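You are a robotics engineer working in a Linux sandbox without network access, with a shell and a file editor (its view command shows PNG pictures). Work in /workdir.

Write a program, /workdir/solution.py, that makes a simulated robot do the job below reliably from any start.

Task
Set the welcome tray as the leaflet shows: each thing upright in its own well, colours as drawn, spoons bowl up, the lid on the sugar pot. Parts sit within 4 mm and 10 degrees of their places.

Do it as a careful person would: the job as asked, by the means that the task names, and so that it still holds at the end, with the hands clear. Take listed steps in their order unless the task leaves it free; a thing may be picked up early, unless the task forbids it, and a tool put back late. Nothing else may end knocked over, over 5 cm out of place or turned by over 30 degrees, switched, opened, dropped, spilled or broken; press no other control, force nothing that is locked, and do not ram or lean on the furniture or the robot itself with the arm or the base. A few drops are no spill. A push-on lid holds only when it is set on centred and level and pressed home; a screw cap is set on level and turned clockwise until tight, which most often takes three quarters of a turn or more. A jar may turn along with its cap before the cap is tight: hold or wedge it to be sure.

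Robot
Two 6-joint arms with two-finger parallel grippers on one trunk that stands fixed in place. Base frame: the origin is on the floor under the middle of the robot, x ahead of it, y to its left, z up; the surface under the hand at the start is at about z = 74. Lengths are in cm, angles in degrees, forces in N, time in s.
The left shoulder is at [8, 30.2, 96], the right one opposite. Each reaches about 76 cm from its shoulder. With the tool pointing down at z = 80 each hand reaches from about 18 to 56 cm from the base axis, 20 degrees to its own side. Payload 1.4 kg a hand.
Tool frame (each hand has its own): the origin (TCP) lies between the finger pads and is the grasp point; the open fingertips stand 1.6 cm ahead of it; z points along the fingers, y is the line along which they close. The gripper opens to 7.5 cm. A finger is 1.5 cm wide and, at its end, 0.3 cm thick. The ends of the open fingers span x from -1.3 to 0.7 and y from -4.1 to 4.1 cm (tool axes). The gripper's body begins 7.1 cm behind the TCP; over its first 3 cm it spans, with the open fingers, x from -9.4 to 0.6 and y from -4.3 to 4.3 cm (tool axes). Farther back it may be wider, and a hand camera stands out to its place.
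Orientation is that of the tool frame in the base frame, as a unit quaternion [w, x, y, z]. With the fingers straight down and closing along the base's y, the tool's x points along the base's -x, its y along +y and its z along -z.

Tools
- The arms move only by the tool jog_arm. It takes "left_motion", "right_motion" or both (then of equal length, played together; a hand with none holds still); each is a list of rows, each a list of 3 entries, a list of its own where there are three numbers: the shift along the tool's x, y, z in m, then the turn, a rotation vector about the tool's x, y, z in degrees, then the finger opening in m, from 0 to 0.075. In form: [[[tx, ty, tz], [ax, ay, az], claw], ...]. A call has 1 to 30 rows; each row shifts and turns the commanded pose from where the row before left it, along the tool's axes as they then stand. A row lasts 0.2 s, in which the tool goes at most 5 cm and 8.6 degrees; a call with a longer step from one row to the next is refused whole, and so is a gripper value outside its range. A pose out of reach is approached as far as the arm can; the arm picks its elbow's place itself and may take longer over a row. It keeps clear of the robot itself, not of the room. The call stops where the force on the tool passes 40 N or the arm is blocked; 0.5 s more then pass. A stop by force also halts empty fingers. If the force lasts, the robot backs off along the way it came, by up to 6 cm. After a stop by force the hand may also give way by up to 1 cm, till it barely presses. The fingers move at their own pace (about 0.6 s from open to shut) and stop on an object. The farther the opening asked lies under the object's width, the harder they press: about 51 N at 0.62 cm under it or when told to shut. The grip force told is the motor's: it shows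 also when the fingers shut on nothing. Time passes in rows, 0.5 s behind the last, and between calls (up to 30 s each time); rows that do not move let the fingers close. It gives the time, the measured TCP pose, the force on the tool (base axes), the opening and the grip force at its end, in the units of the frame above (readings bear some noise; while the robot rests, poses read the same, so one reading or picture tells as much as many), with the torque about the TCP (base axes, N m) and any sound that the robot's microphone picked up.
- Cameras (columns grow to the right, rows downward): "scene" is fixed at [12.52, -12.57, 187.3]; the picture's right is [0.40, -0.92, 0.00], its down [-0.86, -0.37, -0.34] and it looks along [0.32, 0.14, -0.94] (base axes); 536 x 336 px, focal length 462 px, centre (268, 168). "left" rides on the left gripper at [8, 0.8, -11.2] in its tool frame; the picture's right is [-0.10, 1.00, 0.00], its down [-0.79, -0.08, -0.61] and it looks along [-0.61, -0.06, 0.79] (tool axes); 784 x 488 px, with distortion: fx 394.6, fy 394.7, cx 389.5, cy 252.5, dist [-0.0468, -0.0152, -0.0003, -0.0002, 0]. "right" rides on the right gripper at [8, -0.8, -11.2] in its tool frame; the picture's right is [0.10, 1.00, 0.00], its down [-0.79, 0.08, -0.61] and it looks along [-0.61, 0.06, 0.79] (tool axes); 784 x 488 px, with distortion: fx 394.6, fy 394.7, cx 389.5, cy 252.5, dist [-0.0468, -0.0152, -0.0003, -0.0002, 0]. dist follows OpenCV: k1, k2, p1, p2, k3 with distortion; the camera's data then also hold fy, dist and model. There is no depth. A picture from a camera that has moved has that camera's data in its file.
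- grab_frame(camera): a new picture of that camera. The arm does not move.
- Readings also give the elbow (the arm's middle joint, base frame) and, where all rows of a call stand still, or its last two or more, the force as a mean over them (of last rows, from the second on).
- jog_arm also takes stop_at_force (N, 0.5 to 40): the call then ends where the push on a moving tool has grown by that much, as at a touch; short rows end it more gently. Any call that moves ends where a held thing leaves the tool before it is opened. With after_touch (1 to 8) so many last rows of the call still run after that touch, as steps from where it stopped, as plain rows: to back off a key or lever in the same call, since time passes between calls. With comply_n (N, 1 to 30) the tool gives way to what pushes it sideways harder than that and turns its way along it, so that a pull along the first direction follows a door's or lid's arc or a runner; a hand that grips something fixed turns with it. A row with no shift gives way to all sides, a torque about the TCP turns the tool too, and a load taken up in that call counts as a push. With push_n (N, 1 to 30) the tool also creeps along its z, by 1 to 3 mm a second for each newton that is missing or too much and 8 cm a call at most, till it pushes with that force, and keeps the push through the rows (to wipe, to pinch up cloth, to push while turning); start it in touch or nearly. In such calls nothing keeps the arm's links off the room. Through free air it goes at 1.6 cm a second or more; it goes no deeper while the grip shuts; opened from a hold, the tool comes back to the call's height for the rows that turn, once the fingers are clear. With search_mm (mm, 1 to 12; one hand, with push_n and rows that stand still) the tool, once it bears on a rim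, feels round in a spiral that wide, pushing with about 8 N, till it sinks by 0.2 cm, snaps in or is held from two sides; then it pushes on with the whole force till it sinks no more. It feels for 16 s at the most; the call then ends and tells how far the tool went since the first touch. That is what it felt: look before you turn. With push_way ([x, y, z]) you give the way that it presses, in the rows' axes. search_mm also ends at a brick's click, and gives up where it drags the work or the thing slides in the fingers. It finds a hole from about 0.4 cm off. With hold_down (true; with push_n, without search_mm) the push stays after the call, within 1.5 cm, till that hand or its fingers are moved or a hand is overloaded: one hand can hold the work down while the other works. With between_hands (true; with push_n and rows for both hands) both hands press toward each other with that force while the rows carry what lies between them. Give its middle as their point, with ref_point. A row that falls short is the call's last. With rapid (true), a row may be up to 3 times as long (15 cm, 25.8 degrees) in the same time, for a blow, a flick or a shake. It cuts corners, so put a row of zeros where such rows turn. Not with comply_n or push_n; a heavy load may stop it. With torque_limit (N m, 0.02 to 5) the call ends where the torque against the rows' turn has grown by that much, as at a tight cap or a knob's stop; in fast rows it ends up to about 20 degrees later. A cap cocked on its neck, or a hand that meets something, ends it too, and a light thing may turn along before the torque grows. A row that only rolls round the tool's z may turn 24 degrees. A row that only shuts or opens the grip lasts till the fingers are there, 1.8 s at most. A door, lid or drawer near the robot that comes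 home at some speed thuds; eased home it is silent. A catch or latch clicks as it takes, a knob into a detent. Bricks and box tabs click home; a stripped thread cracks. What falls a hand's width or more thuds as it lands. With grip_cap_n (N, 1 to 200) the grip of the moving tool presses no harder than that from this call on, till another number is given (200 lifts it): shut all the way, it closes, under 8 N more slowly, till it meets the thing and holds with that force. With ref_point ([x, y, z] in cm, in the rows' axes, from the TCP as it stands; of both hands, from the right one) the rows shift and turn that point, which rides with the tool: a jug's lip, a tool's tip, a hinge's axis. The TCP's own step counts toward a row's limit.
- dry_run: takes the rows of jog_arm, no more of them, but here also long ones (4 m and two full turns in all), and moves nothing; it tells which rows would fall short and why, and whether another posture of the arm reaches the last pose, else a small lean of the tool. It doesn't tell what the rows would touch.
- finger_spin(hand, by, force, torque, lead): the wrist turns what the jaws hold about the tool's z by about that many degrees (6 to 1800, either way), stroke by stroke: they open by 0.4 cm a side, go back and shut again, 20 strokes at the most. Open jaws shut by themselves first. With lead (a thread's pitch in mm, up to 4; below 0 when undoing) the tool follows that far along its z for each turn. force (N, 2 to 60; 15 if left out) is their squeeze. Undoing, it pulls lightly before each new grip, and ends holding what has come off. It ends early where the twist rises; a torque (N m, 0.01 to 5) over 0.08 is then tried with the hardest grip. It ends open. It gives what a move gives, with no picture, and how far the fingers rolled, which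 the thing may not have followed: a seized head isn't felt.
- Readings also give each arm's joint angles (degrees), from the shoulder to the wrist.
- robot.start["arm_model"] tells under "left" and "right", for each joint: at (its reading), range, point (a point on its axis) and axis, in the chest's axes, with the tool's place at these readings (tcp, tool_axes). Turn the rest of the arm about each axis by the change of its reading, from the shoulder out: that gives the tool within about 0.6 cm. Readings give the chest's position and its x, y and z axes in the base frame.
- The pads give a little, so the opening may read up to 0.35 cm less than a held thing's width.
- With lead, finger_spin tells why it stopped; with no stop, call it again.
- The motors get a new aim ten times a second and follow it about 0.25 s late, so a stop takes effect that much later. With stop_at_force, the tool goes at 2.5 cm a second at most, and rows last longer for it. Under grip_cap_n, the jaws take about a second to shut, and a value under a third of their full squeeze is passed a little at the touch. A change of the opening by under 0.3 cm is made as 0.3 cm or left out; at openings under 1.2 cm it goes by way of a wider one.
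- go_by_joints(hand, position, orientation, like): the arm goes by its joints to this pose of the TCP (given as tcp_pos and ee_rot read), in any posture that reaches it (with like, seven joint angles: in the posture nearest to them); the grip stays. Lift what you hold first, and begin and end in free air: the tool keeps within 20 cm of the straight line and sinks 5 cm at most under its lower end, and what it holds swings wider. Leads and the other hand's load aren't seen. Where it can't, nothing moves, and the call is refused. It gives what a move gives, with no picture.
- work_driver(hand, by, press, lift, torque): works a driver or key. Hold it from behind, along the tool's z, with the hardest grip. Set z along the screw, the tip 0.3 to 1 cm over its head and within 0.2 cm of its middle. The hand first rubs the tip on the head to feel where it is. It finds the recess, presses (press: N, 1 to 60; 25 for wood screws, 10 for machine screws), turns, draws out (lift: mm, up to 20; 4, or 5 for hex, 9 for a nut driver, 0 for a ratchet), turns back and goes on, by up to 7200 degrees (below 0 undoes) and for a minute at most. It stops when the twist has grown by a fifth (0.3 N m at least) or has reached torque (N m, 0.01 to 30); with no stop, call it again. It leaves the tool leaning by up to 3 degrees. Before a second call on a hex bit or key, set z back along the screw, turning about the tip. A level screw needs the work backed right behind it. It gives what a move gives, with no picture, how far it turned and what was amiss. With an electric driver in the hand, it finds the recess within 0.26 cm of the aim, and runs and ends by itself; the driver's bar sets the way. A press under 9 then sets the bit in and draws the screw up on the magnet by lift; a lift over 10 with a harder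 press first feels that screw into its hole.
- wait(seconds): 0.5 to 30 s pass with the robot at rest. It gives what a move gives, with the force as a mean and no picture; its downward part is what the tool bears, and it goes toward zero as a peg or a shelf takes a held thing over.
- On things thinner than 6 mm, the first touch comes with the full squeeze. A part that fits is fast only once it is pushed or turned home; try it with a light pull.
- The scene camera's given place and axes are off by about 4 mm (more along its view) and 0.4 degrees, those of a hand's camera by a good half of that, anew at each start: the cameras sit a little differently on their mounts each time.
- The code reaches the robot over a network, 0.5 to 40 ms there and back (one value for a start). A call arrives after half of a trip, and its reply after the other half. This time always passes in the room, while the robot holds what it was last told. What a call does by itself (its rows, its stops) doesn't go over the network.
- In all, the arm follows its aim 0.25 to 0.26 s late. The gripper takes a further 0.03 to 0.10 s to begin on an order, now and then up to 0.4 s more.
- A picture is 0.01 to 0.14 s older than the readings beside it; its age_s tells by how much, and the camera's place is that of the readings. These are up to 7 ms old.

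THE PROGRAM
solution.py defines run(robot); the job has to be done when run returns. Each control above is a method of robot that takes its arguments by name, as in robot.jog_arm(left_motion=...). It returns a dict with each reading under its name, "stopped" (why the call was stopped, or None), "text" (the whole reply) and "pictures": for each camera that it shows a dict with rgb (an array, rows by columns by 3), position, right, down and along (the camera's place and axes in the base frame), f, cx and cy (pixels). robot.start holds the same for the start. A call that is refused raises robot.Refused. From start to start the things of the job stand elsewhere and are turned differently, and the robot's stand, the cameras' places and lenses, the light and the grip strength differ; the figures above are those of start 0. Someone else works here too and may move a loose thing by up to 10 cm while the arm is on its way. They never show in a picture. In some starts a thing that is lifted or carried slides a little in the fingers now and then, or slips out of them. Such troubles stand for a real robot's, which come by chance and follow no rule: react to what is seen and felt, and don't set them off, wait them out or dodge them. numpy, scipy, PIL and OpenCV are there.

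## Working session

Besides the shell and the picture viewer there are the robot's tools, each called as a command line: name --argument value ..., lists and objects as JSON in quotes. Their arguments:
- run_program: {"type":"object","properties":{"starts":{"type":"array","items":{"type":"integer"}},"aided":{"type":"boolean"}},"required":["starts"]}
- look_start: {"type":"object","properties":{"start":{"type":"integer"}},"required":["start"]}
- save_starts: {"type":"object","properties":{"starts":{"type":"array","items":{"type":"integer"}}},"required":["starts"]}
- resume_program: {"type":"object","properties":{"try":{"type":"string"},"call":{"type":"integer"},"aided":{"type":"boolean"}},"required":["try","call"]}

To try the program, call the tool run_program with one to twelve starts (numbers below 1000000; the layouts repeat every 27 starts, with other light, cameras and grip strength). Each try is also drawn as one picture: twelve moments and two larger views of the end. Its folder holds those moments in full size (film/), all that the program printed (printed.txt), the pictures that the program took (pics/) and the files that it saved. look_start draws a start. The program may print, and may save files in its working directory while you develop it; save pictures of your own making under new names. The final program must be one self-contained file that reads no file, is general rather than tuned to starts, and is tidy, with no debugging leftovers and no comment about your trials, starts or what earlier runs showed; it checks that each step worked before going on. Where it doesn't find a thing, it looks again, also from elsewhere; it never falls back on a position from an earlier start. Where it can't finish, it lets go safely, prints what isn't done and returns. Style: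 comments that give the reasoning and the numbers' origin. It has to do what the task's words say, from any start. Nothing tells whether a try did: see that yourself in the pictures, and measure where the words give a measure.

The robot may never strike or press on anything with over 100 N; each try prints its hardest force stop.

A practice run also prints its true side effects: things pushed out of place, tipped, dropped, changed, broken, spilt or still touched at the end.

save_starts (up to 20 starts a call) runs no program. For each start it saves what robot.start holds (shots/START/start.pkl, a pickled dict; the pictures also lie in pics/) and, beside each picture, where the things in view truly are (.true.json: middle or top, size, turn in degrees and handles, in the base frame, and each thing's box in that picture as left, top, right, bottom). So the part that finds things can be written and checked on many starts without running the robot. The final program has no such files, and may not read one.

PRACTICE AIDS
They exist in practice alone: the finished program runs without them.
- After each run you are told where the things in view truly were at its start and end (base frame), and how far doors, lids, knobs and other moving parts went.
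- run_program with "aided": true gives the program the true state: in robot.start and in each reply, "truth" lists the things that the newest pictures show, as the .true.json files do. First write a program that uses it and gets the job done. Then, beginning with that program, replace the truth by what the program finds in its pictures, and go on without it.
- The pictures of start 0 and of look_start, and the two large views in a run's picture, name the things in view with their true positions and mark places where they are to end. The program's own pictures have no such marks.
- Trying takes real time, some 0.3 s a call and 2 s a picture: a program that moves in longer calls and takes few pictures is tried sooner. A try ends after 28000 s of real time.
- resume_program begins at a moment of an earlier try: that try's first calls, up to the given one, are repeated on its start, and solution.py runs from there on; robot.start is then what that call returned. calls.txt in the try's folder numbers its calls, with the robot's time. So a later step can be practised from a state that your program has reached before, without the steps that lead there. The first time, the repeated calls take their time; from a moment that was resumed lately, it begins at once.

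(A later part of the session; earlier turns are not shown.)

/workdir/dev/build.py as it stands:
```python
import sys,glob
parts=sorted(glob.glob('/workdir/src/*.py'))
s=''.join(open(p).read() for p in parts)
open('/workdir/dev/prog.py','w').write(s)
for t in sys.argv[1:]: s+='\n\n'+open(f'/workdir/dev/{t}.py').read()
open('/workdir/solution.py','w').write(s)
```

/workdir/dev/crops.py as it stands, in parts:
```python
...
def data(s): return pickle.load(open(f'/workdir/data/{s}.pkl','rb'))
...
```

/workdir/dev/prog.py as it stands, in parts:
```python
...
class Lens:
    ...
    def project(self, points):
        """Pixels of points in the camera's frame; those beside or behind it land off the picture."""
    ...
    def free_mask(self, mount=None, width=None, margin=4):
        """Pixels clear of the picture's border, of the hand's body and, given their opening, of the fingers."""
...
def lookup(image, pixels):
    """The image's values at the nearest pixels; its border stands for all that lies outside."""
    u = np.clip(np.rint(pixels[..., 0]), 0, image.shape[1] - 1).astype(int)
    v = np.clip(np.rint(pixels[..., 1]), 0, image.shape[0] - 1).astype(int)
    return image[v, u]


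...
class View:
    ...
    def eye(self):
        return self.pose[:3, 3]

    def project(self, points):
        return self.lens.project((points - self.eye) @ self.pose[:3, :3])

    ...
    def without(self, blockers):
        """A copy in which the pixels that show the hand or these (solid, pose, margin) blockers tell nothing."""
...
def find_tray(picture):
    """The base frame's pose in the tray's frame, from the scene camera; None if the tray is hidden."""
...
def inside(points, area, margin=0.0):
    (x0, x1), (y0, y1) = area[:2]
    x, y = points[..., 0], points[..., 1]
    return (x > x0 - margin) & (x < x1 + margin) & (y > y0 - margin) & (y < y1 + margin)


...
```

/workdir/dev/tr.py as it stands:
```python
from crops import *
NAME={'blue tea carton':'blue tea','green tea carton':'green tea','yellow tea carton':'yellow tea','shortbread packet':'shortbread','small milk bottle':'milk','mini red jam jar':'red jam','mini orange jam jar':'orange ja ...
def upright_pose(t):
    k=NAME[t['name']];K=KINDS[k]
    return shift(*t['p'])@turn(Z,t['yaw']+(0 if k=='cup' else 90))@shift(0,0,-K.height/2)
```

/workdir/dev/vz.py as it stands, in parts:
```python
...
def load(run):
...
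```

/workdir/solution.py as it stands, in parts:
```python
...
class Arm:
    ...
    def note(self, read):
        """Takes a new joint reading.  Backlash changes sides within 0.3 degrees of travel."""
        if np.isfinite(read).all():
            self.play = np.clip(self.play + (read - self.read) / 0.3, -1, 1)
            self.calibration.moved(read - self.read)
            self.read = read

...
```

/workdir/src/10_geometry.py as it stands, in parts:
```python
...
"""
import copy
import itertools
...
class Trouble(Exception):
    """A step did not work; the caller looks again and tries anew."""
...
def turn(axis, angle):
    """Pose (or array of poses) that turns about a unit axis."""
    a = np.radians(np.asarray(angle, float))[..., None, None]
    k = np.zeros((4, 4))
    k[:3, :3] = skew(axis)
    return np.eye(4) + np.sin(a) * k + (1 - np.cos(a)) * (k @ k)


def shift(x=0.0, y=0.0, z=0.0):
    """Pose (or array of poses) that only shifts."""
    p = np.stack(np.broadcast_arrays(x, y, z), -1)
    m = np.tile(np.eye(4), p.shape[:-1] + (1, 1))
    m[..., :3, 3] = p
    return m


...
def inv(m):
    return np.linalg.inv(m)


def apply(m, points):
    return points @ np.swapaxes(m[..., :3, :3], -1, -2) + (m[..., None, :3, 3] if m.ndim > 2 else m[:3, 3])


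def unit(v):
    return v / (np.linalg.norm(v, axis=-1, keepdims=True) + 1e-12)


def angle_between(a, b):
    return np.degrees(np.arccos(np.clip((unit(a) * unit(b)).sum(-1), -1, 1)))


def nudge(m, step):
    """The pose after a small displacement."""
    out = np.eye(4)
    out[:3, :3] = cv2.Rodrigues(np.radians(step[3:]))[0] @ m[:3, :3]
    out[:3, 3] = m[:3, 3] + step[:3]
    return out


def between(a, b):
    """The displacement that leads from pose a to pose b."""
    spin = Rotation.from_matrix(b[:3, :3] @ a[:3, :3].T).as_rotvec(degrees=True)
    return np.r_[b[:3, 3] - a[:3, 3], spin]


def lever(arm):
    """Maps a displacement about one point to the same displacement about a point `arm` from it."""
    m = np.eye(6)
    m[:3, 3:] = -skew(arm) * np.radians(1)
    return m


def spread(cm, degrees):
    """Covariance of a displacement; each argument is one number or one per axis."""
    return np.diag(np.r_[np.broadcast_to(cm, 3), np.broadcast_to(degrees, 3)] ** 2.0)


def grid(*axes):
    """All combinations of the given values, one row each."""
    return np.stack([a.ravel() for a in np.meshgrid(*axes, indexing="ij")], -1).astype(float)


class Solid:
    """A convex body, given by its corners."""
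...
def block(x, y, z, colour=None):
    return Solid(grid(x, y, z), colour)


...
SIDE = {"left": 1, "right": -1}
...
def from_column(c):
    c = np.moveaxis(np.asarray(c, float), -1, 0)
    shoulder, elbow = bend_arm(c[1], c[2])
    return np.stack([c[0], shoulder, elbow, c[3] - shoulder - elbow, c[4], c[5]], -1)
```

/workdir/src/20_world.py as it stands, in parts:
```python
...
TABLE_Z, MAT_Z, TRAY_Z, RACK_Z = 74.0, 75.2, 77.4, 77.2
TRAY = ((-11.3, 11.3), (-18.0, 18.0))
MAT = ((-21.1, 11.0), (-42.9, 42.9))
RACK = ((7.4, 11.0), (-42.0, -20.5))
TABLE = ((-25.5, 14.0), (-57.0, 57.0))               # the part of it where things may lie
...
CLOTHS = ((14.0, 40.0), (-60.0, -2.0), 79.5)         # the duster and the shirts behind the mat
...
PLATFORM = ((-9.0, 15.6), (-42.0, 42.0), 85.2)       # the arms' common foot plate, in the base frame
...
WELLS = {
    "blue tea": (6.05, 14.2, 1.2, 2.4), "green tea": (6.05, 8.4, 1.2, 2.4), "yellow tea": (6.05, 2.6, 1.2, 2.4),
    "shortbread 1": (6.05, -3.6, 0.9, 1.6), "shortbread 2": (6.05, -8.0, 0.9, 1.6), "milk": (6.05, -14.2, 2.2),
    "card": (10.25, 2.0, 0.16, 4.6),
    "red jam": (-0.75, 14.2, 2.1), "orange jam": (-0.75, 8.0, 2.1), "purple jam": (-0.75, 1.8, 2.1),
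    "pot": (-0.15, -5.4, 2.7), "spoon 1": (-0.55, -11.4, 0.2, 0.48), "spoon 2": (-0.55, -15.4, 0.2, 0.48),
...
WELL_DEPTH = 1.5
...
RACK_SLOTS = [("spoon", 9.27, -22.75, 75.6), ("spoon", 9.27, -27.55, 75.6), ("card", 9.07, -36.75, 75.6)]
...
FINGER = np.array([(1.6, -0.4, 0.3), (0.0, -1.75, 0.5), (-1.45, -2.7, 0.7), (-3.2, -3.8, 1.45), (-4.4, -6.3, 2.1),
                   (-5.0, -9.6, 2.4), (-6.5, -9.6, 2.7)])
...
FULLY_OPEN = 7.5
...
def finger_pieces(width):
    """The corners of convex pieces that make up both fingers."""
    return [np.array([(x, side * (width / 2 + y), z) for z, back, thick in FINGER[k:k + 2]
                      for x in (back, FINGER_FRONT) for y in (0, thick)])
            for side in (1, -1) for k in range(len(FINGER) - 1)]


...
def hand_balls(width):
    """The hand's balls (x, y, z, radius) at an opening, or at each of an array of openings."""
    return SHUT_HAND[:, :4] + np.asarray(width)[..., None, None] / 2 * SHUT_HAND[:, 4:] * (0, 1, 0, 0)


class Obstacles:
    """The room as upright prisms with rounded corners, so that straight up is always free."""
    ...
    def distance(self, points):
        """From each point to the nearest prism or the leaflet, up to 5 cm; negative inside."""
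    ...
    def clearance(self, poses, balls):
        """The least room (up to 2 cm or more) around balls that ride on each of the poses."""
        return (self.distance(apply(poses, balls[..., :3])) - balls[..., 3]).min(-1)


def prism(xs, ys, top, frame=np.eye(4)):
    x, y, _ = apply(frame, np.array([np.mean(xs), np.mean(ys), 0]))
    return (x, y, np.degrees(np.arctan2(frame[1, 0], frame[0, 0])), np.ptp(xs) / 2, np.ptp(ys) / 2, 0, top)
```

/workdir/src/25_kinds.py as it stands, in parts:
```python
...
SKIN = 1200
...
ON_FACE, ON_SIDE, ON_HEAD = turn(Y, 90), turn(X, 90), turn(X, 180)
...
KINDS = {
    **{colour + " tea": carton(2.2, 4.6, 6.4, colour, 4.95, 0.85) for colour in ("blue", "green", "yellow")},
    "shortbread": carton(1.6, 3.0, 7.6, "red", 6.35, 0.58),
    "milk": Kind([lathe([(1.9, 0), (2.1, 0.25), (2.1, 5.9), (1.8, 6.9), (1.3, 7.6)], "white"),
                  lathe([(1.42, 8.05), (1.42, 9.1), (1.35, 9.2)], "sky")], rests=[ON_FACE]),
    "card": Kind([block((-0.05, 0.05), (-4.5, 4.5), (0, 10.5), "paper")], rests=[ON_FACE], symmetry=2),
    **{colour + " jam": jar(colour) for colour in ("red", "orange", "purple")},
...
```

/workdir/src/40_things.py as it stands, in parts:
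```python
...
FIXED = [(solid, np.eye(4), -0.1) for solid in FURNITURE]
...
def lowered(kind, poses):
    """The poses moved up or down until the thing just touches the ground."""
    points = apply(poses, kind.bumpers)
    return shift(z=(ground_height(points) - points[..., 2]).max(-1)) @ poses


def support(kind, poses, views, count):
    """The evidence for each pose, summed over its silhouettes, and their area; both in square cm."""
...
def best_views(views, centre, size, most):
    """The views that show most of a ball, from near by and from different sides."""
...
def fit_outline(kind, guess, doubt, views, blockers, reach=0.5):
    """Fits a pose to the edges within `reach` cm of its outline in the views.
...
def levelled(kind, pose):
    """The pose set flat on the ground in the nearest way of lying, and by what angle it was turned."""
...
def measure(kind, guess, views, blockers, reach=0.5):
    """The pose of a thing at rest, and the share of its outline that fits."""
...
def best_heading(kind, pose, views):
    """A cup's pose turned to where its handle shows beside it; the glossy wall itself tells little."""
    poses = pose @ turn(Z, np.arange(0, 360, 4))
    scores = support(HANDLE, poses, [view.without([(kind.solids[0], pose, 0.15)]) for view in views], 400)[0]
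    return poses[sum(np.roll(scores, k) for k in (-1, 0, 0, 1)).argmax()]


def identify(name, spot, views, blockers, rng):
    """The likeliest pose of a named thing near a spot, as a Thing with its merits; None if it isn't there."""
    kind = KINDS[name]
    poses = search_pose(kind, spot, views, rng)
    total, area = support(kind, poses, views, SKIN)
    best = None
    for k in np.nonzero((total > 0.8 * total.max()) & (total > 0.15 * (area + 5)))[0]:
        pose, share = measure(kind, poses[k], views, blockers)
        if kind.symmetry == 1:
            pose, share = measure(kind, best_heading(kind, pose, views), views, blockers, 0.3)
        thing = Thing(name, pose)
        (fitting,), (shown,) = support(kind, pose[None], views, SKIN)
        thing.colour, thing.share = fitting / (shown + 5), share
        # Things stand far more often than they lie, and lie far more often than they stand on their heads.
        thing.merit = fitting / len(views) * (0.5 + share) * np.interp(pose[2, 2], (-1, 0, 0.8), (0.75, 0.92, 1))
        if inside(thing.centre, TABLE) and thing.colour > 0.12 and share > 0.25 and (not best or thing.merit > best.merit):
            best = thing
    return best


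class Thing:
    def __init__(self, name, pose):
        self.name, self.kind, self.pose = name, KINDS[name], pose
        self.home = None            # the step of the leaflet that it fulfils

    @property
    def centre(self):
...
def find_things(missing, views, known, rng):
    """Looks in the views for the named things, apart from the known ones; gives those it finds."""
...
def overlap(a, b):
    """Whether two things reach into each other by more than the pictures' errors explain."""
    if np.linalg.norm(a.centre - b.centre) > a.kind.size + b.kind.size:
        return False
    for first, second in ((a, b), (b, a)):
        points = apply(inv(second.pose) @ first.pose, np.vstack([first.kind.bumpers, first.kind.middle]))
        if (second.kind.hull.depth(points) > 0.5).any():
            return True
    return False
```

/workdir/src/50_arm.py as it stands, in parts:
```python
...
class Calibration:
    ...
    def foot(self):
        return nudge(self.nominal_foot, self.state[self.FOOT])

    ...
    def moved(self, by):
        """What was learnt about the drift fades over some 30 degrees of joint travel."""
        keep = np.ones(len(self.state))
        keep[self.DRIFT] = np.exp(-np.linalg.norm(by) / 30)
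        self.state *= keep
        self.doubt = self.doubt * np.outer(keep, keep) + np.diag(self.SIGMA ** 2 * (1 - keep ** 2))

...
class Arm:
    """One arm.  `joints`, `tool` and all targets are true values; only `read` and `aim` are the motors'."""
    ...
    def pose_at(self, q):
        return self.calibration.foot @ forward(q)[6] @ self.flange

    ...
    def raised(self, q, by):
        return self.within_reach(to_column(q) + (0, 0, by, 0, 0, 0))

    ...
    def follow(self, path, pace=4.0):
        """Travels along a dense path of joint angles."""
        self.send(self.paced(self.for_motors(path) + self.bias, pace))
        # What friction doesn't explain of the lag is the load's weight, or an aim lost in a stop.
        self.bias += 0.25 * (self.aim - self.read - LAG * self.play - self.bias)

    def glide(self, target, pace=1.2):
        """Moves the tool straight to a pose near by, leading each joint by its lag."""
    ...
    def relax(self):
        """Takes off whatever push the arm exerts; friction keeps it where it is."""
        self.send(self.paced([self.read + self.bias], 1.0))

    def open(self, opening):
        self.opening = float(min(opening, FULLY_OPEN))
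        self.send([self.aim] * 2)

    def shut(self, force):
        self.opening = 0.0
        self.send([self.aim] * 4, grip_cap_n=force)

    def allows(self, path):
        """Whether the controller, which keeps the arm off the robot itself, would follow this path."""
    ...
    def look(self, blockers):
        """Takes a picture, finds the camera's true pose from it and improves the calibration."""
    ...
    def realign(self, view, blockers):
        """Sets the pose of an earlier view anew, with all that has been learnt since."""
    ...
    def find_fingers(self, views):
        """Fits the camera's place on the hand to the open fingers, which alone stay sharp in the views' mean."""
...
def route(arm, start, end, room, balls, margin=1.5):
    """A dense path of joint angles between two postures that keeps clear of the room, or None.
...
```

```bash
cd /workdir; cat > src/55_plan.py <<'EOF'


# ------------------------------------------------------------------------------------ planning

# The tool's angle from a thing's axis; when it is positive, the camera's side is the lower one.
# Only -35 and 55 to 62 clear the table both while a thing lies and once it stands.
LEANS = (-150, -120, -90, -60, -35, -28, -15, 0, 12, 24, 36, 46, 55, 62, 75, 90, 120, 150)
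GRIP = [("tool", float, (4, 4)), ("width", float), ("span", float), ("cost", float)]
TAKE, RELEASE = 1.0, 0.6         # how much wider than a thing the fingers open


def grips(headings, width, heights, leans=LEANS, asides=(0,), depths=(0.6,), span=None, cost=0.0):
    """Tool poses in a thing's frame; of each list of places the first is the best.

    The pads hold the thing `width` apart, at the tool's z `depths`; on the way they pass its `span`.
    """
    return np.array([(shift(z=height) @ turn(Z, heading) @ shift(aside) @ turn(Y, 180 - lean) @ shift(0.2, 0, -depth),
                      width, span or width, cost + 0.6 * i + 0.5 * abs(aside) + k)
                     for heading, lean, aside, (i, height), (k, depth)
                     in itertools.product(headings, leans, asides, enumerate(heights), enumerate(depths))], GRIP)


def carton_grips(depth, width, heights):
    return np.r_[grips([0], width, heights, depths=(0.6, 1.1)),
                 grips([90], depth, heights, asides=(0, width / 4, -width / 4))]


GRIPS = {
    **{name: carton_grips(2.2, 4.6, (4.6, 5.4, 3.4)) for name in KINDS if "tea" in name},
    "shortbread": carton_grips(1.6, 3.0, (5.6, 6.5, 4.0)),
    "milk": np.r_[grips([0], 4.2, (4.9, 4.0)), grips([0], 2.85, [8.55], cost=3)],
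    "card": grips([90, 270], 0.1, (9.0, 8.0), asides=(0, 3, -3), span=1.0),
    **{name: grips([0], 4.0, (3.3, 3.8, 2.5)) for name in KINDS if "jam" in name},
    "pot": grips([0], 5.2, (3.0, 3.4)),
    "lid": grips([0], 1.3, [2.3], depths=[1.05]),
    "spoon": np.r_[grips([0], 2.1, [9.0]), grips([0], 0.75, (5.5, 4.5), leans=(46, 55, 62, 75, 90), span=2.1, cost=1)],
    **{name: grips([0], 3.4, (2.7, 2.2, 1.7), depths=(0.6, 1.1), span=3.6) for name in KINDS if "capsule" in name},
    "cup": grips(np.arange(0, 360, 15), 5.7, (4.4, 3.4)),
}


def way_up(tools, up=Z):
    """The steepest direction in which the fingers can leave a thing."""
    closing = tools[..., :3, 1]
    return unit(up - closing * (closing @ up)[..., None])


@functools.lru_cache(maxsize=None)
def usable_grips(name, up):
    """Which grips the open hand can take from above, if `up` is that direction in the thing's frame."""
    kind, tools, up = KINDS[name], GRIPS[name]["tool"], unit(np.array(up))
    usable = (tools[:, :3, 2] @ up < -0.2) & (abs(tools[:, :3, 1] @ up) < 0.45)
    balls = hand_balls(GRIPS[name]["span"][usable] + TAKE)
    centres, way = apply(tools[usable], balls[..., :3]), way_up(tools[usable], up)
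    depth = np.full(centres.shape[:2], -np.inf)
    for height in (0, 0.7, 1.5, 2.5, 4, 6, 8):
        points = centres + height * way[:, None]
        near = np.linalg.norm(points - kind.middle, axis=-1) < kind.size + balls[..., 3] + 0.3
        for solid in kind.solids:
            depth[near] = np.maximum(depth[near], solid.depth(points[near]))
    usable[usable] = (depth + balls[..., 3]).max(1, initial=-1) < -0.15
    return usable


def equivalents(kind, poses):
    """The poses spun about the thing's own axis in all ways that look the same."""
    return (poses[..., None, :, :] @ turn(Z, np.linspace(0, 360, kind.symmetry or 24, endpoint=False))).reshape(-1, 4, 4)


def resting_places(thing, room):
    """Poses on the freest spots of the mat: upright and, for a thing that isn't, also lying."""
    kind = thing.kind
    points = grid(*[np.arange(low + 2.5, high - 2.4, 1.0) for low, high in MAT], [85.0])
    walls = Obstacles([(*p[:6], 100) for p in room.prisms if p[6] > MAT_Z])
    merit = walls.distance(points) - 0.002 * abs(points[:, 1]) + 0.002 * points[:, 0]
    attitudes = [turn(Z, yaw) for yaw in range(0, 360 // kind.symmetry if kind.symmetry else 1, 30)]
    if thing.pose[2, 2] < 0.7:
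        lying = levelled(kind, thing.pose)[0] if thing.pose[2, 2] > -0.7 else kind.rests[1]
        attitudes += [turn(Z, yaw) @ shift(*-lying[:3, 3]) @ lying for yaw in range(0, 360, 30)]
    places = []
    for _ in range(20):
        spot = points[merit.argmax()]
        merit[np.linalg.norm(points - spot, axis=1) < 6] = -np.inf
        poses = lowered(kind, shift(*spot) @ np.array(attitudes) @ shift(*-kind.middle))
        plans = apply(poses, kind.bumpers) * (1, 1, 0) + (0, 0, 85)
        places += list(poses[(walls.distance(plans).min(1) > 0.9) & inside(plans, MAT, -0.5).all(1)])
    return np.array(places).reshape(-1, 4, 4)


def rate(arm, tools, openings, room, fussy):
    """Joint angles and costs of tool poses; `fussy` weighs the lean, which spoils the view of a well."""
    joints = arm.solve(tools)
    slack = arm.slack(joints)
    i = np.nonzero(slack > 1)[0]
    lifted = tools[i].copy()
    lifted[:, :3, 3] += 3 * way_up(lifted)
    slack[i] = np.minimum(slack[i], arm.slack(arm.solve(lifted)) + 1)
    i = np.nonzero(slack > 1)[0]
    cost = np.full(len(tools), np.inf)
    for part in np.array_split(i, 1 + len(i) // 3000):
        gap = np.minimum(room.clearance(tools[part], hand_balls(openings[part])), 1.5)
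        lean = np.degrees(np.arctan2(-tools[part, 2, 0], -tools[part, 2, 2]))
        awkward = fussy[part] * (np.maximum(abs(lean - 10) - 15, 0) / 12) ** 2 + 8 * tools[part, 2, 1] ** 2
        cost[part] = np.where(gap > 0.17, 1.2 / np.maximum(gap, 0.1) - 0.8 + 12 / (slack[part] + 1) + awkward, np.inf)
    return joints, cost


class Plan:
    """The cheapest chain of moves that brings a thing to one of its goals.

    A place is a set of equivalent poses: where the thing is, its goal, or a resting place.  The
    table lists which arm can hold it at which pose with which grip; a move joins two rows that
    share arm and grip.
    """
    START, GOAL = 0, 1
    MOVE = 10.0                   # the cost of one more move, against that of tight or awkward ones
    ROW = [("arm", int), ("pose", int), ("grip", int), ("joints", float, 6), ("cost", float)]

    def __init__(self, thing, starts, goals, arms, room):
        """`starts` and `goals` are lists of (pose, extra cost)."""
        self.thing, self.arms, self.room, self.grips = thing, arms, room, GRIPS[thing.name]
        places = [starts, goals] + [[(pose, 0.0)] for pose in resting_places(thing, room)]
        entries = [(same, k, price) for k, place in enumerate(places) for pose, price in place
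                   for same in equivalents(thing.kind, pose)]
        self.poses, self.place, self.price = (np.array(column) for column in zip(*entries))
        self.fussy = np.where(self.place == self.GOAL, 1.0, 0.3)
        self.table = self.rows(self.place <= self.GOAL)
        self.searched = False
        self.solve()

    def rows(self, which):
        usable = np.zeros((len(self.poses), len(self.grips)), bool)
        for k in np.nonzero(which)[0]:
            usable[k] = usable_grips(self.thing.name, tuple((self.poses[k, 2, :3] * 25).round() + 0.0))
        pose, grip = np.nonzero(usable)
        tools = self.poses[pose] @ self.grips["tool"][grip]
        openings = self.grips["span"][grip] + np.where(self.place[pose] == self.GOAL, RELEASE, TAKE)
        tables = []
        for k, arm in enumerate(self.arms):
            joints, cost = rate(arm, tools, openings, self.room, self.fussy[pose])
            table = np.zeros(len(pose), self.ROW)
            table["arm"], table["pose"], table["grip"] = k, pose, grip
            table["joints"], table["cost"] = joints, cost + self.price[pose]
            tables.append(table[np.isfinite(cost)])
        return np.concatenate(tables)

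    def solve(self):
        """Finds the cost to go from each place; resting places count only if there's no easy direct move."""
        t = self.table
        place = self.place[t["pose"]]
        self.to_go = np.full(self.place.max() + 1, np.inf)
        self.to_go[self.GOAL] = 0
        for _ in range(5):
            self.arrive = np.where(place == self.START, np.inf, t["cost"] + self.to_go[place])
            finish = np.full((len(self.arms), len(self.grips)), np.inf)
            np.minimum.at(finish, (t["arm"], t["grip"]), self.arrive)
            self.leave = self.MOVE + t["cost"] + self.grips["cost"][t["grip"]] + finish[t["arm"], t["grip"]]
            np.minimum.at(self.to_go, place, self.leave)
        self.cost = self.to_go[self.START]
        if self.cost > 2 * self.MOVE + 2 and not self.searched:
            self.searched = True
            self.table = np.r_[t, self.rows(self.place > self.GOAL)]
            self.solve()

    def first_move(self):
        """The table's rows for taking the thing and for setting it down."""
        t = self.table
        take = t[np.where(self.place[t["pose"]] == self.START, self.leave, np.inf).argmin()]
        return take, t[np.where((t["arm"] == take["arm"]) & (t["grip"] == take["grip"]), self.arrive, np.inf).argmin()]

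    def forbid(self, row):
        """Strikes out a row that proved impossible, and all with nearly the same posture."""
        t = self.table
        self.table = t[(t["arm"] != row["arm"]) | (abs(t["joints"] - row["joints"]).max(1) > 8)]
        self.solve()

    def targets(self, arm, opening, room):
        """Where to set the thing down as it really lies in the hand: pose, joint angles and place, best first."""
        tools = self.poses @ inv(arm.hold)
        joints, cost = rate(arm, tools, np.full(len(tools), opening - 0.1), room, self.fussy)
        # Setting it down anywhere, or back where it was, is better than having to let it fall.
        cost += self.price + np.minimum(self.to_go, 100)[self.place] + 100 * (self.place == self.START)
        cost[(tools[:, 2, 2] > -0.2) | (abs(tools[:, 2, 1]) > 0.45)] = np.inf
        return [(self.poses[k], joints[k], self.place[k]) for k in np.argsort(cost)[:np.isfinite(cost).sum()]]
EOF
sed -i 's/^import copy$/import copy\nimport functools/' src/10_geometry.py
cat > src/60_job.py <<'EOF'


# ------------------------------------------------------------------------------------- the job

# The leaflet's order; the lid follows its pot.
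STEPS = [step for well in WELLS for step in ((well, "lid") if well == "pot" else (well,))]
LID_PLUG = 0.7
SQUEEZE = 12.0                                    # N
SEATED = spread(0.3, 4)                           # how far a thing in a well or slot may be from where it was put


def sort_of(step):
    return step.rstrip(" 12")


def tilts(name, pose, depth):
    """A pose in a slot and the leaning ones that the slot's play allows, with their costs.

    The card is held by its faces, so only leaning it toward the robot lengthens the arm's reach.
    """
    return [(pose @ shift(z=depth / 2) @ turn(Y, -angle) @ shift(z=-depth / 2), angle / 2)
            for angle in ((0, 4, 8) if name == "card" else (0,))]


class Job:
    def __init__(self, robot):
        self.robot, self.rng = robot, np.random.default_rng(0)
        self.base = find_tray(robot.start["pictures"]["scene"])
        self.arms = [Arm(robot, name, self.base) for name in ("right", "left")]
        self.things = []
        self.last_seen = None       # where a thing went missing

    # ---- what is known

    @property
    def missing(self):
        names = [sort_of(step) for step in STEPS]
        for thing in self.things:
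            names.remove(thing.name)
        return names

    def at_rest(self, without=None):
        return [t for t in self.things if t is not without and all(t is not arm.load for arm in self.arms)]

    def placed(self, step):
        return next((thing for thing in self.things if thing.home == step), None)

    def blockers(self, without=None):
        platform = (block(*PLATFORM[:2], (80, PLATFORM[2])), self.base, 0.5)
        return FIXED + [platform] + [b for thing in self.at_rest(without) for b in thing.blockers()]

    def room(self, without=None, blind=False):
        """What the hands must keep clear of.  `blind` allows for the tallest thing at any spot."""
        prisms = [prism(*PLATFORM[:2], PLATFORM[2] + 1.5, self.base), prism(*MAT, MAT_Z), prism(*TRAY, TRAY_Z),
                  prism(*RACK, RACK_Z), prism(*CLOTHS)]
        prisms += [p for thing in self.at_rest(without) for p in thing.prisms()]
        return Obstacles(prisms + [prism(*TABLE, 86.5)] * blind)

    def lose(self, thing):
        self.things.remove(thing)
        self.last_seen = thing.centre

    # ---- travelling

    def path(self, arm, joints, room):
        path = route(arm, arm.joints, joints, room, arm.balls())
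        return path if path is not None and arm.allows(path) else None

    def go(self, arm, joints, room):
        path = self.path(arm, joints, room)
        if path is not None:
            arm.follow(path)
        return path is not None

    def park(self, arm):
        """Off to the arm's own side, out of the other's way and of the pictures."""
        if not arm.parked:
            for column in ([50, 27, 27, 80, 0, 0], [60, 32, 30, 70, 0, 0]):
                if self.go(arm, from_column(column) * (SIDE[arm.name], 1, 1, 1, 1, 1), self.room(blind=bool(self.missing))):
                    arm.parked = True
                    return
            raise Trouble(f"the {arm.name} arm finds no way to its side")

    def make_way(self, arm):
        self.park(self.arms[1 - self.arms.index(arm)])

    # ---- looking

    def outlooks(self, arm, points):
        """Postures high over everything, their cameras' places, and how well each shows each point."""
        column = self.rng.uniform([-85, 14, 14, 55, -40, -112], [35, 51, 36, 120, 40, 112], (6000, 6))
        joints = from_column(column * (SIDE[arm.name], 1, 1, 1, 1, 1))
        joints = joints[arm.slack(joints) > 3]
        joints = joints[self.room(blind=True).clearance(arm.pose_at(joints), hand_balls(FULLY_OPEN)[::3]) > 2.5][:1200]
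        cameras = arm.pose_at(joints) @ arm.mount
        rays = points - cameras[:, None, :3, 3]
        free = arm.lens.free_mask(arm.mount, FULLY_OPEN, margin=22)
        quality = lookup(free, arm.lens.project(rays @ cameras[:, :3, :3])).astype(float)
        # Far and flat views count for less, and those over the platform's edge for nothing.
        quality *= np.minimum(36 / np.linalg.norm(rays, axis=-1), 1) ** 2 * np.clip((62 - angle_between(rays, -Z)) / 22, 0, 1)
        crossing = apply(inv(self.base), points + rays / rays[..., 2:] * (PLATFORM[2] - points[:, 2:]))
        return joints, cameras[:, :3, 3], quality * (crossing[..., 0] > PLATFORM[0][1] + 1)

    def look_from(self, arm, joints, merit):
        """Looks from the posture of most merit that can be reached; gives its number and the view."""
        arm.opening = FULLY_OPEN
        for k in np.argsort(-merit)[:12]:
            if self.go(arm, joints[k], self.room(blind=True)):
                return k, arm.look(self.blockers())
        raise Trouble(f"the {arm.name} arm finds no way to look")

    def calibrate(self, arm):
        """Views of the whole tray from very different postures bring out the joints' errors."""
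        joints, _, quality = self.outlooks(arm, grid(np.arange(-10.0, 11, 2.5), np.arange(-17.5, 18, 2.5), [TRAY_Z]))
        shows, views = quality.mean(1), []
        apart = np.full(len(joints), 150.0)
        while arm.calibration.sightings < 4 and len(views) < 8:
            k, view = self.look_from(arm, joints, shows ** 2 * apart)
            apart = np.minimum(apart, np.linalg.norm((joints - joints[k]) * (1, 1, 1, 1, 1.5, 0.5), axis=1))
            views.append(view)
        return views

    def cover(self, arm, points, need, most):
        """Looks till each point has been seen as often as `need` says, which it counts down."""
        joints, eyes, quality = self.outlooks(arm, points)
        views = []
        while len(views) < most:
            gain = np.minimum(quality, need).sum(1)
            if gain.max() < 0.012 * len(points):
                break
            k, view = self.look_from(arm, joints, gain / (1 + abs(joints - arm.joints).max(1) / 400))
            need -= np.minimum(quality[k], need)
            quality *= np.clip(np.linalg.norm(eyes - eyes[k], axis=1) / 12, 0, 1)[:, None]
            views.append(view)
        return views

    def survey(self):
        """Calibrates both arms and finds all the things."""
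        points = grid(*[np.arange(low, high, 3) for low, high in TABLE], [TRAY_Z])
        points = points[~inside(points, TRAY, -1) & (points[:, 0] < MAT[0][1] + 1)]
        views = []
        for arm in self.arms:
            self.make_way(arm)
            own = points[points[:, 1] * SIDE[arm.name] > -3]
            new = self.calibrate(arm) + self.cover(arm, own, np.full(len(own), 2.0), 9)
            arm.find_fingers(new)
            for view in new:
                arm.realign(view, self.blockers())
            views += new
        for name, *place in RACK_SLOTS:
            thing = Thing(name, shift(*place))
            thing.seated = True
            self.things.append(thing)
        self.things += find_things(self.missing, views, self.things, self.rng)

    def search(self):
        """Looks for the missing things: round the spot where one went missing, then everywhere."""
        points = grid(*[np.arange(low, high, 2.5) for low, high in TABLE], [TRAY_Z])
        areas = [points]
        if self.last_seen is not None:
            areas.insert(0, points[np.linalg.norm(points[:, :2] - self.last_seen[:2], axis=1) < 15])
        self.last_seen = None
        views = []
        for area in areas:
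            need = np.full(len(area), 2.5)
            for arm in sorted(self.arms, key=lambda a: np.linalg.norm(a.calibration.foot[:2, 3] - area.mean(0)[:2])):
                if need.mean() > 0.4:
                    self.make_way(arm)
                    views += self.cover(arm, area, need, 4 if len(area) < 200 else 9)
            for thing in self.at_rest():
                self.confirm(thing, views)
            self.things += find_things(self.missing, views, self.things, self.rng)
            if not self.missing:
                return

    def confirm(self, thing, views):
        """Measures a thing anew.  True if it is there, False if it is gone, None if the views can't tell."""
        kind, blockers = thing.kind, self.blockers(thing)
        others = [b for other in self.at_rest(thing) if np.linalg.norm(other.centre - thing.centre) < 25 for b in other.blockers()]
        views = best_views([view.without(others) for view in views], thing.centre, 0.7 * kind.size, 4)
        if not views:
            return None
        if thing.seated:
            pose, _, share = fit_outline(kind, thing.pose, SEATED, views, blockers, 0.4)
        else:
            pose, share = measure(kind, thing.pose, views, blockers, 0.7)
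        if kind.symmetry == 1 and thing.name == "cup":
            turned = best_heading(kind, pose, views)
            if angle_between(turned[:3, 0], pose[:3, 0]) > 10:
                pose, share = max((pose, share), fit_outline(kind, turned, spread(0.05, (0.5, 0.5, 10)), views, blockers, 0.3)[::2],
                                  key=lambda fit: fit[1])
        (fitting,), (shown,) = support(kind, pose[None], views, SKIN)
        thing.colour, thing.share = fitting / (shown + 2), share
        if thing.colour + thing.share > 0.6 and thing.share > 0.25:
            thing.pose = pose
            return True
        if thing.colour + thing.share < 0.35 and shown > 0.3 * kind.size ** 2:
            self.lose(thing)
            return False
        return None

    def review(self, thing, views):
        """Makes sure that a thing is where the hand is going, and that its neighbours haven't moved."""
        found = self.confirm(thing, views)
        if found is None:
            self.lose(thing)
        if not found:
            raise Trouble(f"the {thing.name} is not where it was")
        for other in self.at_rest(thing):
            if not other.seated and np.linalg.norm(other.centre - thing.centre) < 12 and self.confirm(other, views) is False:
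                raise Trouble(f"the {other.name} is not where it was")

    def check_load(self, arm):
        """Looks, and measures how the thing lies between the fingers."""
        thing = arm.load
        view = arm.look(self.blockers()).without([])
        view.free = view.lens.free_mask(arm.mount)
        tool = view.pose @ inv(arm.mount)
        blockers = self.blockers() + [(Solid(corners), tool, 0.08) for corners in finger_pieces(arm.width)]
        # The pads fix the thing across them; it may slide along them and swivel about their axis.
        carry = lever(apply(tool @ arm.hold, thing.kind.middle) - tool[:3, 3]) @ np.kron(np.eye(2), tool[:3, :3])
        doubt = carry @ spread((0.12, 0.05, 0.12), (1.5, 4, 1.5)) @ carry.T
        pose, _, thing.share = fit_outline(thing.kind, tool @ arm.hold, doubt, [view], blockers, 0.5)
        if thing.share > 0.3:
            arm.hold = inv(tool) @ pose
        thing.pose = tool @ arm.hold
        return view

    # ---- handling

    def goal(self, step):
        """The pose in which a step leaves its thing, and how deep that is below the rim it passes."""
        if step == "lid":
            return shift(*self.placed("pot").pose[:2, 3], TRAY_Z - WELL_DEPTH + KINDS["pot"].height - LID_PLUG), LID_PLUG
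        # The cups' handles point to the robot.
        return shift(*WELLS[step][:2], TRAY_Z - WELL_DEPTH) @ turn(Z, 180 * ("cup" in step)), WELL_DEPTH

    def plan(self, thing, step):
        starts = [(thing.pose, 0.0)]
        if thing.name == "card" and thing.seated:
            starts = tilts("card", shift(*thing.pose[:3, 3]), WELL_DEPTH)
        return Plan(thing, starts, tilts(thing.name, *self.goal(step)), self.arms, self.room(thing))

    def first_move(self, plan):
        """The plan's best first move whose ends the arm is really allowed to reach."""
        for _ in range(25):
            if not np.isfinite(plan.cost):
                break
            take, leave = plan.first_move()
            arm = self.arms[take["arm"]]
            self.make_way(arm)
            arm.opening = min(plan.grips["span"][take["grip"]] + TAKE, FULLY_OPEN)
            for row in (take, leave):
                over = arm.raised(row["joints"], 6)
                path = route(arm, arm.joints, over, plan.room, hand_balls(arm.opening))
                if path is None or not arm.allows(np.vstack([path, np.linspace(over, row["joints"], 4)])):
                    plan.forbid(row)
                    break
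            else:
                return arm, plan.poses[take["pose"]], plan.grips[take["grip"]]
        raise Trouble(f"no way to move the {plan.thing.name}")

    def pick(self, arm, thing, pose, grip):
        kind = thing.kind
        tool, before = pose @ grip["tool"], thing.pose
        tips = apply(tool, np.array([0, 0, FINGER[0, 0]]))[2]
        clear = apply(pose, kind.hull.corners)[:, 2].max() + 0.9 - tips
        # The first look is from above the tallest thing, in case one has been moved here.
        views = []
        for height in (max(MAT_Z + 10.5 - tips, clear + 3), clear):
            if not self.go(arm, arm.raised(arm.solve(tool), height), self.room()):
                raise Trouble(f"no way to the {thing.name}")
            views.append(arm.look(self.blockers()))
            self.review(thing, views)
            tool = (pose if thing.name == "card" and thing.seated else thing.pose @ inv(before) @ pose) @ grip["tool"]
            gap = self.room(thing).clearance(tool[None], hand_balls(arm.opening))[0]
            if arm.slack(arm.solve(tool)) < 0 or gap < 0.05 or angle_between(thing.pose[:3, 2], before[:3, 2]) > 12:
                raise Trouble(f"the {thing.name} needs another grip")
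        up = way_up(tool)
        for height in (clear - 0.3, min(clear - 0.6, 0.8), 0):
            arm.glide(shift(*height * up) @ tool)
        miss = between(tool, arm.tool)[:3]
        if np.linalg.norm(miss) > 0.12:
            arm.glide(tool)
        if np.linalg.norm(between(tool, arm.tool)[:3]) > 0.4:
            raise Trouble(f"the fingers met something at the {thing.name}")
        arm.shut(SQUEEZE)
        # The pads give by up to 0.35 cm.
        if not grip["width"] - 0.6 < arm.width < grip["width"] + 0.35:
            raise Trouble(f"the fingers shut at {arm.width:.1f} cm on the {thing.name}")
        # The fingers have centred the thing and squared it with their pads.
        planned = inv(grip["tool"])
        arm.hold = nudge(planned, between(planned, inv(arm.tool) @ tool @ planned) * (1, 0, 1, 0, 1, 0))
        arm.load, thing.home, thing.seated = thing, None, False
        arm.glide(shift(z=3) @ arm.tool)
        self.check_load(arm)

    def set_down(self, arm, target, depth):
        """Lowers the held thing to a pose that lies `depth` below the rim of its well."""
        thing = arm.load

        def bring(height, pace=1.0):
            arm.glide(shift(z=height) @ target @ inv(arm.hold), pace)

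        def offset():
            return (arm.tool @ arm.hold)[:3, 3] - target[:3, 3]

        self.check_load(arm)
        bring(depth + 0.8)
        for attempt in range(6 if depth else 0):
            for _ in range(3):
                bring(depth + 0.3)
                self.check_load(arm)
                if np.linalg.norm(offset()[:2]) < 0.07:
                    break
            bring(depth - 0.5, 0.4)
            self.check_load(arm)
            if offset()[2] < depth - 0.2:
                break
        else:
            if depth:
                raise Trouble(f"the {thing.name} does not enter its place")
            bring(0.3)
        for _ in range(4):
            height = offset()[2]
            step = max(height + 0.15, 0.3)
            arm.glide(shift(z=-step) @ arm.tool, 0.5)
            if height - offset()[2] < step - 0.15:
                break

    def release(self, arm, opening):
        thing = arm.load
        thing.pose = arm.tool @ arm.hold
        arm.relax()
        arm.open(opening)
        arm.load = None
        tool = arm.tool
        tips = apply(tool, np.array([0, 0, FINGER[0, 0]]))[2]
        clear = apply(thing.pose, thing.kind.hull.corners)[:, 2].max() + 1.5 - tips
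        arm.glide(shift(*min(clear, 3) * way_up(tool)) @ tool)
        arm.follow(np.linspace(arm.joints, arm.raised(arm.joints, max(clear - 3, 0) + 2), 5), 2.0)

    def move(self, plan, step):
        """Makes the plan's first move."""
        thing = plan.thing
        arm, pose, grip = self.first_move(plan)
        self.pick(arm, thing, pose, grip)
        opening = grip["span"] + RELEASE
        for target, joints, place in plan.targets(arm, opening, self.room())[:12]:
            depth = self.goal(step)[1] if place == Plan.GOAL else 0
            if self.go(arm, arm.raised(joints, depth + 2), self.room()):
                break
        else:
            raise Trouble(f"no way to set the {thing.name} down")
        self.set_down(arm, target, depth)
        self.release(arm, opening)
        thing.seated = place == Plan.GOAL
        thing.home = step if thing.seated else None
        self.confirm(thing, [arm.look(self.blockers())])

    def recover(self):
        """Brings the hands up and empty."""
        for arm in self.arms:
            if not arm.parked:
                if arm.opening == 0:
                    if arm.load:
                        self.lose(arm.load)
                    arm.load = None
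                    arm.open(arm.width + 1.2)
                arm.follow(np.linspace(arm.joints, arm.raised(arm.joints, max(89 - arm.tool[2, 3], 0.5)), 8), 2.0)

    def fulfil(self, step):
        for _ in range(8):
            try:
                if self.missing:
                    self.search()
                if self.placed(step):
                    return
                plans = [self.plan(t, step) for t in self.things if t.name == sort_of(step) and not t.home]
                if not plans:
                    return
                self.move(min(plans, key=lambda plan: plan.cost), step)
            except Trouble as trouble:
                print(f"{step}: {trouble}")
                self.recover()


def run(robot):
    job = Job(robot)
    job.survey()
    for step in STEPS:
        if step != "lid" or job.placed("pot"):
            job.fulfil(step)
    for arm in job.arms:
        job.park(arm)
    print("not done:", [step for step in STEPS if not job.placed(step)])
EOF
python - <<'EOF'
p='/workdir/src/40_things.py'
s=open(p).read()
s=s.replace('''        self.home = None            # the step of the leaflet that it fulfils
''','''        self.home = None            # the step of the leaflet that it fulfils
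        self.seated = False         # whether it stands in a well or slot
''')
s=s.replace("        if kind.symmetry == 1:\n","        if name == \"cup\":\n")
open(p,'w').write(s)
p='/workdir/src/25_kinds.py'
s=open(p).read()
s=s.replace('''"paper")], rests=[ON_FACE], symmetry=2)''','''"paper")], rests=[ON_FACE], symmetry=1)''')
open(p,'w').write(s)
p='/workdir/src/60_job.py'
s=open(p).read()
s=s.replace('if kind.symmetry == 1 and thing.name == "cup":','if thing.name == "cup":')
open(p,'w').write(s)
EOF
cd dev; python build.py
cat > pl.py <<'EOF'
# offline planning test on truth layouts
from tr import *
import time,json,glob
np.set_printoptions(precision=1,suppress=True,linewidth=200)
class Fake:
    Refused=Exception
    def __init__(s,st): s.start=st
def job_for(s):
    D=data(s);J=Job(Fake(D['start']))
    for n,p,*_ in pickle.load(open(f'/workdir/data/f{s}.pkl','rb')): J.things.append(Thing(n,p))
    for name,*place in RACK_SLOTS:
        t=Thing(name,shift(*place));t.seated=True;J.things.append(t)
    return J
def lean(T): return np.degrees(np.arctan2(-T[2,0],-T[2,2]))
if __name__=='__main__':
  for s in map(int,sys.argv[1:]):
    J=job_for(s);t0=time.time();out=[]
    for step in STEPS:
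        txt=''
        for _ in range(5):
            if step=='lid' and not J.placed('pot'): break
            P=[J.plan(t,step) for t in J.things if t.name==sort_of(step) and not t.home]
            if not P: txt+='none';break
            p=min(P,key=lambda p:p.cost);th=p.thing
            if not np.isfinite(p.cost):
                txt+=f'IMPOSSIBLE(start {(p.place[p.table["pose"]]==0).sum()} goal {(p.place[p.table["pose"]]==1).sum()})';th.pose=J.goal(step)[0];th.home=step;break
            a,b=p.first_move();g=p.grips[a['grip']]['tool']
            txt+=f"{'RL'[a['arm']]}{lean(p.poses[a['pose']]@g):.0f}>{lean(p.poses[b['pose']]@g):.0f}[{p.cost:.0f}] "
            th.pose=p.poses[b['pose']];th.seated=False
            if p.place[b['pose']]==1: th.home=step;th.seated=True;break
        out.append(f'{step}: {txt}')
    print(s,J.base[:2,3],f'{time.time()-t0:.0f}s','| '.join(out),flush=True)
EOF
export OMP_NUM_THREADS=1; (python pl.py 0 1 6 > /tmp/o1 2>&1 &  python pl.py 9 12 15 > /tmp/o2 2>&1; wait); cat /tmp/o1 /tmp/o2
```

```text
0 [-48.2   2.2] 4s blue tea: L24>24[10] | green tea: L24>24[11] | yellow tea: L36>36[14] | shortbread 1: L36>36[12] | shortbread 2: L46>46[17] | milk: R46>46[15] | card: R36>36[26] | red jam: L-0>0[11] | orange jam: L12>12[11] | purple jam: L24>24[11] | pot: R-0>0[12] | lid: R-0>0[11] | spoon 1: R24>24[11] | spoon 2: R24>24[11] | gold capsule 1: L-0>0[12] | teal capsule 1: L-0>0[13] | gold capsule 2: L-0>0[13] | teal capsule 2: L1>0[13] | cup 1: R24>24[11] | cup 2: R28>24[11] 
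1 [-47.3  17.1] 14s blue tea: L36>36[13] | green tea: L46>46[17] | yellow tea: R55>55[20] | shortbread 1: R24>24[11] | shortbread 2: L-35>55[30] R0>0[11] | milk: R36>36[12] | card: R0>0[22] | red jam: L24>24[11] | orange jam: R24>24[11] | purple jam: L36>36[13] | pot: R-0>0[12] | lid: R12>12[12] | spoon 1: R24>24[10] | spoon 2: R24>24[11] | gold capsule 1: L0>0[13] | teal capsule 1: R0>0[12] | gold capsule 2: L-6>-6[31] R56>-28[19] | teal capsule 2: R-0>0[13] | cup 1: R24>24[10] | cup 2: R24>24[11] 
6 [-53.2   2.3] 19s blue tea: L24>24[23] L24>24[11] | green tea: L36>36[15] | yellow tea: L36>36[15] | shortbread 1: L45>46[15] | shortbread 2: L55>55[22] | milk: L24>24[21] R24>24[11] | card: R36>36[51] L62>62[31] | red jam: L24>24[11] | orange jam: L24>24[12] | purple jam: L24>24[12] | pot: R24>24[12] | lid: R0>0[12] | spoon 1: R24>24[11] | spoon 2: R36>36[12] | gold capsule 1: L-0>0[13] | teal capsule 1: L-0>0[13] | gold capsule 2: L-29>55[26] | teal capsule 2: L-22>62[31] | cup 1: R24>24[11] | cup 2: R-0>0[11] 
9 [-53.9  12.8] 8s blue tea: L36>36[13] | green tea: L46>46[18] | yellow tea: L36>36[25] R36>36[14] | shortbread 1: R46>46[15] | shortbread 2: L-35>55[32] R24>24[12] | milk: R46>46[15] | card: IMPOSSIBLE(start 5 goal 0)| red jam: L24>24[12] | orange jam: L36>36[13] | purple jam: R24>24[12] | pot: R0>0[12] | lid: R12>12[11] | spoon 1: R36>36[12] | spoon 2: R36>36[12] | gold capsule 1: L0>0[13] | teal capsule 1: R-0>0[13] | gold capsule 2: R-0>0[13] | teal capsule 2: R-0>0[13] | cup 1: R24>24[10] | cup 2: R24>24[11] 
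12 [-43.9  22. ] 18s blue tea: R24>24[11] | green tea: L46>46[19] | yellow tea: R46>46[15] | shortbread 1: R12>12[11] | shortbread 2: R46>46[19] | milk: R24>24[10] | card: R24>24[16] | red jam: R24>24[11] | orange jam: R24>24[11] | purple jam: L-35>55[20] | pot: R0>0[12] | lid: R22>0[11] | spoon 1: R24>24[10] | spoon 2: R24>24[11] | gold capsule 1: R0>0[13] | teal capsule 1: R-0>0[12] | gold capsule 2: R-0>0[13] | teal capsule 2: R-29>55[28] | cup 1: R-9>-28[16] | cup 2: R13>36[22] R24>24[11] 
15 [-43.8   7.5] 19s blue tea: L24>24[10] | green tea: IMPOSSIBLE(start 0 goal 177)| yellow tea: L36>36[12] | shortbread 1: R36>36[12] | shortbread 2: R46>46[20] | milk: R36>36[12] | card: R0>0[17] | red jam: L12>12[11] | orange jam: L-0>0[11] | purple jam: R24>24[11] | pot: R-0>0[12] | lid: R-12>12[12] | spoon 1: R24>24[10] | spoon 2: R24>24[11] | gold capsule 1: L-4>0[12] | teal capsule 1: L0>0[12] | gold capsule 2: R49>-35[22] | teal capsule 2: L0>0[13] | cup 1: R12>12[10] | cup 2: L6>-15[21] R24>24[10] 
```

```bash
cd /workdir/dev; cat > spy.py <<'EOF'
# ---- dev logging
import traceback as _tb
np.set_printoptions(precision=2,suppress=True,linewidth=200)
_NAME={'blue tea carton':'blue tea','green tea carton':'green tea','yellow tea carton':'yellow tea','shortbread packet':'shortbread','small milk bottle':'milk','mini red jam jar':'red jam','mini orange jam jar':'orange jam','mini purple jam jar':'purple jam','gold coffee capsule':'gold capsule','teal coffee capsule':'teal capsule','blue rimmed cup':'cup','coffee spoon':'spoon','green sugar pot':'pot','sugar pot lid':'lid','welcome card':'card'}
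class _G: f=None; R=None; J=None; o=None; pic=0; al=[]
def _log(*a): print(f'{_G.R.n:4d}',*a,file=_G.f,flush=True)
_print=print
def print(*a,**k):
    if not k: _log('PRINT',*a)
    _print(*a,**k)
def _wrap(cls,name,after=None,before=None):
    f=getattr(cls,name)
    def g(self,*a,**k):
        b=before(self,*a,**k) if before else None
        r=f(self,*a,**k)
        if after: after(self,r,b,*a,**k)
        return r
    setattr(cls,name,g)
def _truth(th):
    T=_G.R.truth
    if not T: return ''
    if _G.o is None:
        sp=[t for t in _G.R.start['truth'] if t['name']=='coffee spoon']; s=max(sp,key=lambda t:t['centre'][1])
        _G.o=np.array([round((s['centre'][0]-2.4)/5)*5+2.4-9.55+.3,round((s['centre'][1]+.2)/5)*5-.2+23.0-.27,0])
    c=[t for t in T if _NAME.get(t['name'])==th.name]
    if not c: return ''
    p=th.centre+(1.05*th.pose[:3,0] if th.name=='cup' else 0)
    t=min(c,key=lambda t:np.linalg.norm(t['centre']-_G.o-p))
    return f"err{p-(t['centre']-_G.o)} tilt {angle_between(th.pose[:3,2],Z):.0f}/{t['tilt']}"
_align=align
def align(view,guess,doubt,blockers,tries=1):
    r=_align(view,guess,doubt,blockers,tries); _G.al.append(f'{r[1]}/{r[2]:.2f} d{np.linalg.norm(between(guess,view.pose)[:3]):.2f},{np.linalg.norm(between(guess,view.pose)[3:]):.2f}'); return r
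def _snap(view=None):
    _G.R.note('state',pic=_G.pic,pose=None if view is None else view.pose,things=[(t.name,t.pose,t.home) for t in _G.J.things])
def _a_look(arm,v,b,*a):
    _G.pic+=1; v.pic=_G.pic; _log('  pic',_G.pic,arm.name,*_G.al); _snap(v)
_wrap(Arm,'look',_a_look,lambda *a:_G.al.clear())
_wrap(Arm,'glide',lambda arm,r,b,t,*a:_log('   glide',b,'miss',between(t,arm.tool)[:3],f'{np.linalg.norm(between(t,arm.tool)[3:]):.1f}'),lambda arm,t,*a:between(arm.tool,t)[:3])
_wrap(Arm,'shut',lambda arm,r,b,f:_log('  shut',arm.width,arm.reply[arm.name+'_finger_force']))
_wrap(Arm,'allows',lambda arm,r,b,p:None if r else _log('  REFUSED',arm.name,p[-1],arm.pose_at(p[-1])[:3,3]))
_wrap(Arm,'find_fingers',lambda arm,r,b,v:_log('mount',arm.mount[:3,3]-arm.given_mount[:3,3],arm.calibration.state[:24]))
def _a_conf(J,r,b,th,views):
    if hasattr(th,'colour'): _log('  confirm',th.name,r,f'c{th.colour:.2f} s{th.share:.2f} d{np.linalg.norm(th.centre-b):.2f}',th.centre if th.seated else '',_truth(th)); _snap()
def _b_conf(J,th,v):
    th.__dict__.pop('colour',None); return th.centre
_wrap(Job,'confirm',_a_conf,_b_conf)
def _a_load(J,r,b,arm):
    m=shift(*arm.load.kind.middle); _log('  load',f's{arm.load.share:.2f} w{arm.width} dh',between(b@m,arm.hold@m),'foot',arm.load.pose[:3,3],_truth(arm.load)); _snap()
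_wrap(Job,'check_load',_a_load,lambda J,arm:arm.hold)
_lean=lambda T:np.degrees(np.arctan2(-T[2,0],-T[2,2]))
_wrap(Job,'pick',None,lambda J,arm,th,pose,g:_log('PICK',th.name,arm.name,th.centre,f"lean {_lean(pose@g['tool']):.0f} w{g['width']} site",apply(g['tool'],np.array([-.2,0,.6])),arm.solve(pose@g['tool']).round()))
_wrap(Job,'set_down',lambda J,r,b,arm,t,d:_log(' DOWN',(arm.tool@arm.hold)[:3,3]-t[:3,3]),lambda J,arm,t,d:_log(' PUT',t[:3,3],d,f'lean {_lean(t@inv(arm.hold)):.0f}',arm.solve(t@inv(arm.hold)).round()))
_wrap(Job,'fulfil',None,lambda J,s:_log('=====',s,f'cpu {_tm.process_time():.0f}'))
_wrap(Job,'search',lambda J,r,b:_log('SEARCHED, missing',J.missing),lambda J:_log('SEARCH',J.missing))
_wrap(Job,'survey',lambda J,r,b:([_log(' found',t.name,t.centre,f"c{getattr(t,'colour',0):.2f} s{getattr(t,'share',0):.2f}",_truth(t)) for t in J.things],_snap()))
_wrap(Job,'__init__',lambda J,*a:setattr(_G,'J',J))
_run=run
def run(robot):
    _G.R=Rec(robot); _G.f=open('log.txt','w')
    try: _run(_G.R)
    except Exception: _log(_tb.format_exc()); raise
EOF
python build.py rec spy; cat >> ../solution.py <<'EOF'
_ff=Job.fulfil
Job.fulfil=lambda J,s:_ff(J,s) if STEPS.index(s)<3 else None
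EOF
```

```text
(no output)
```

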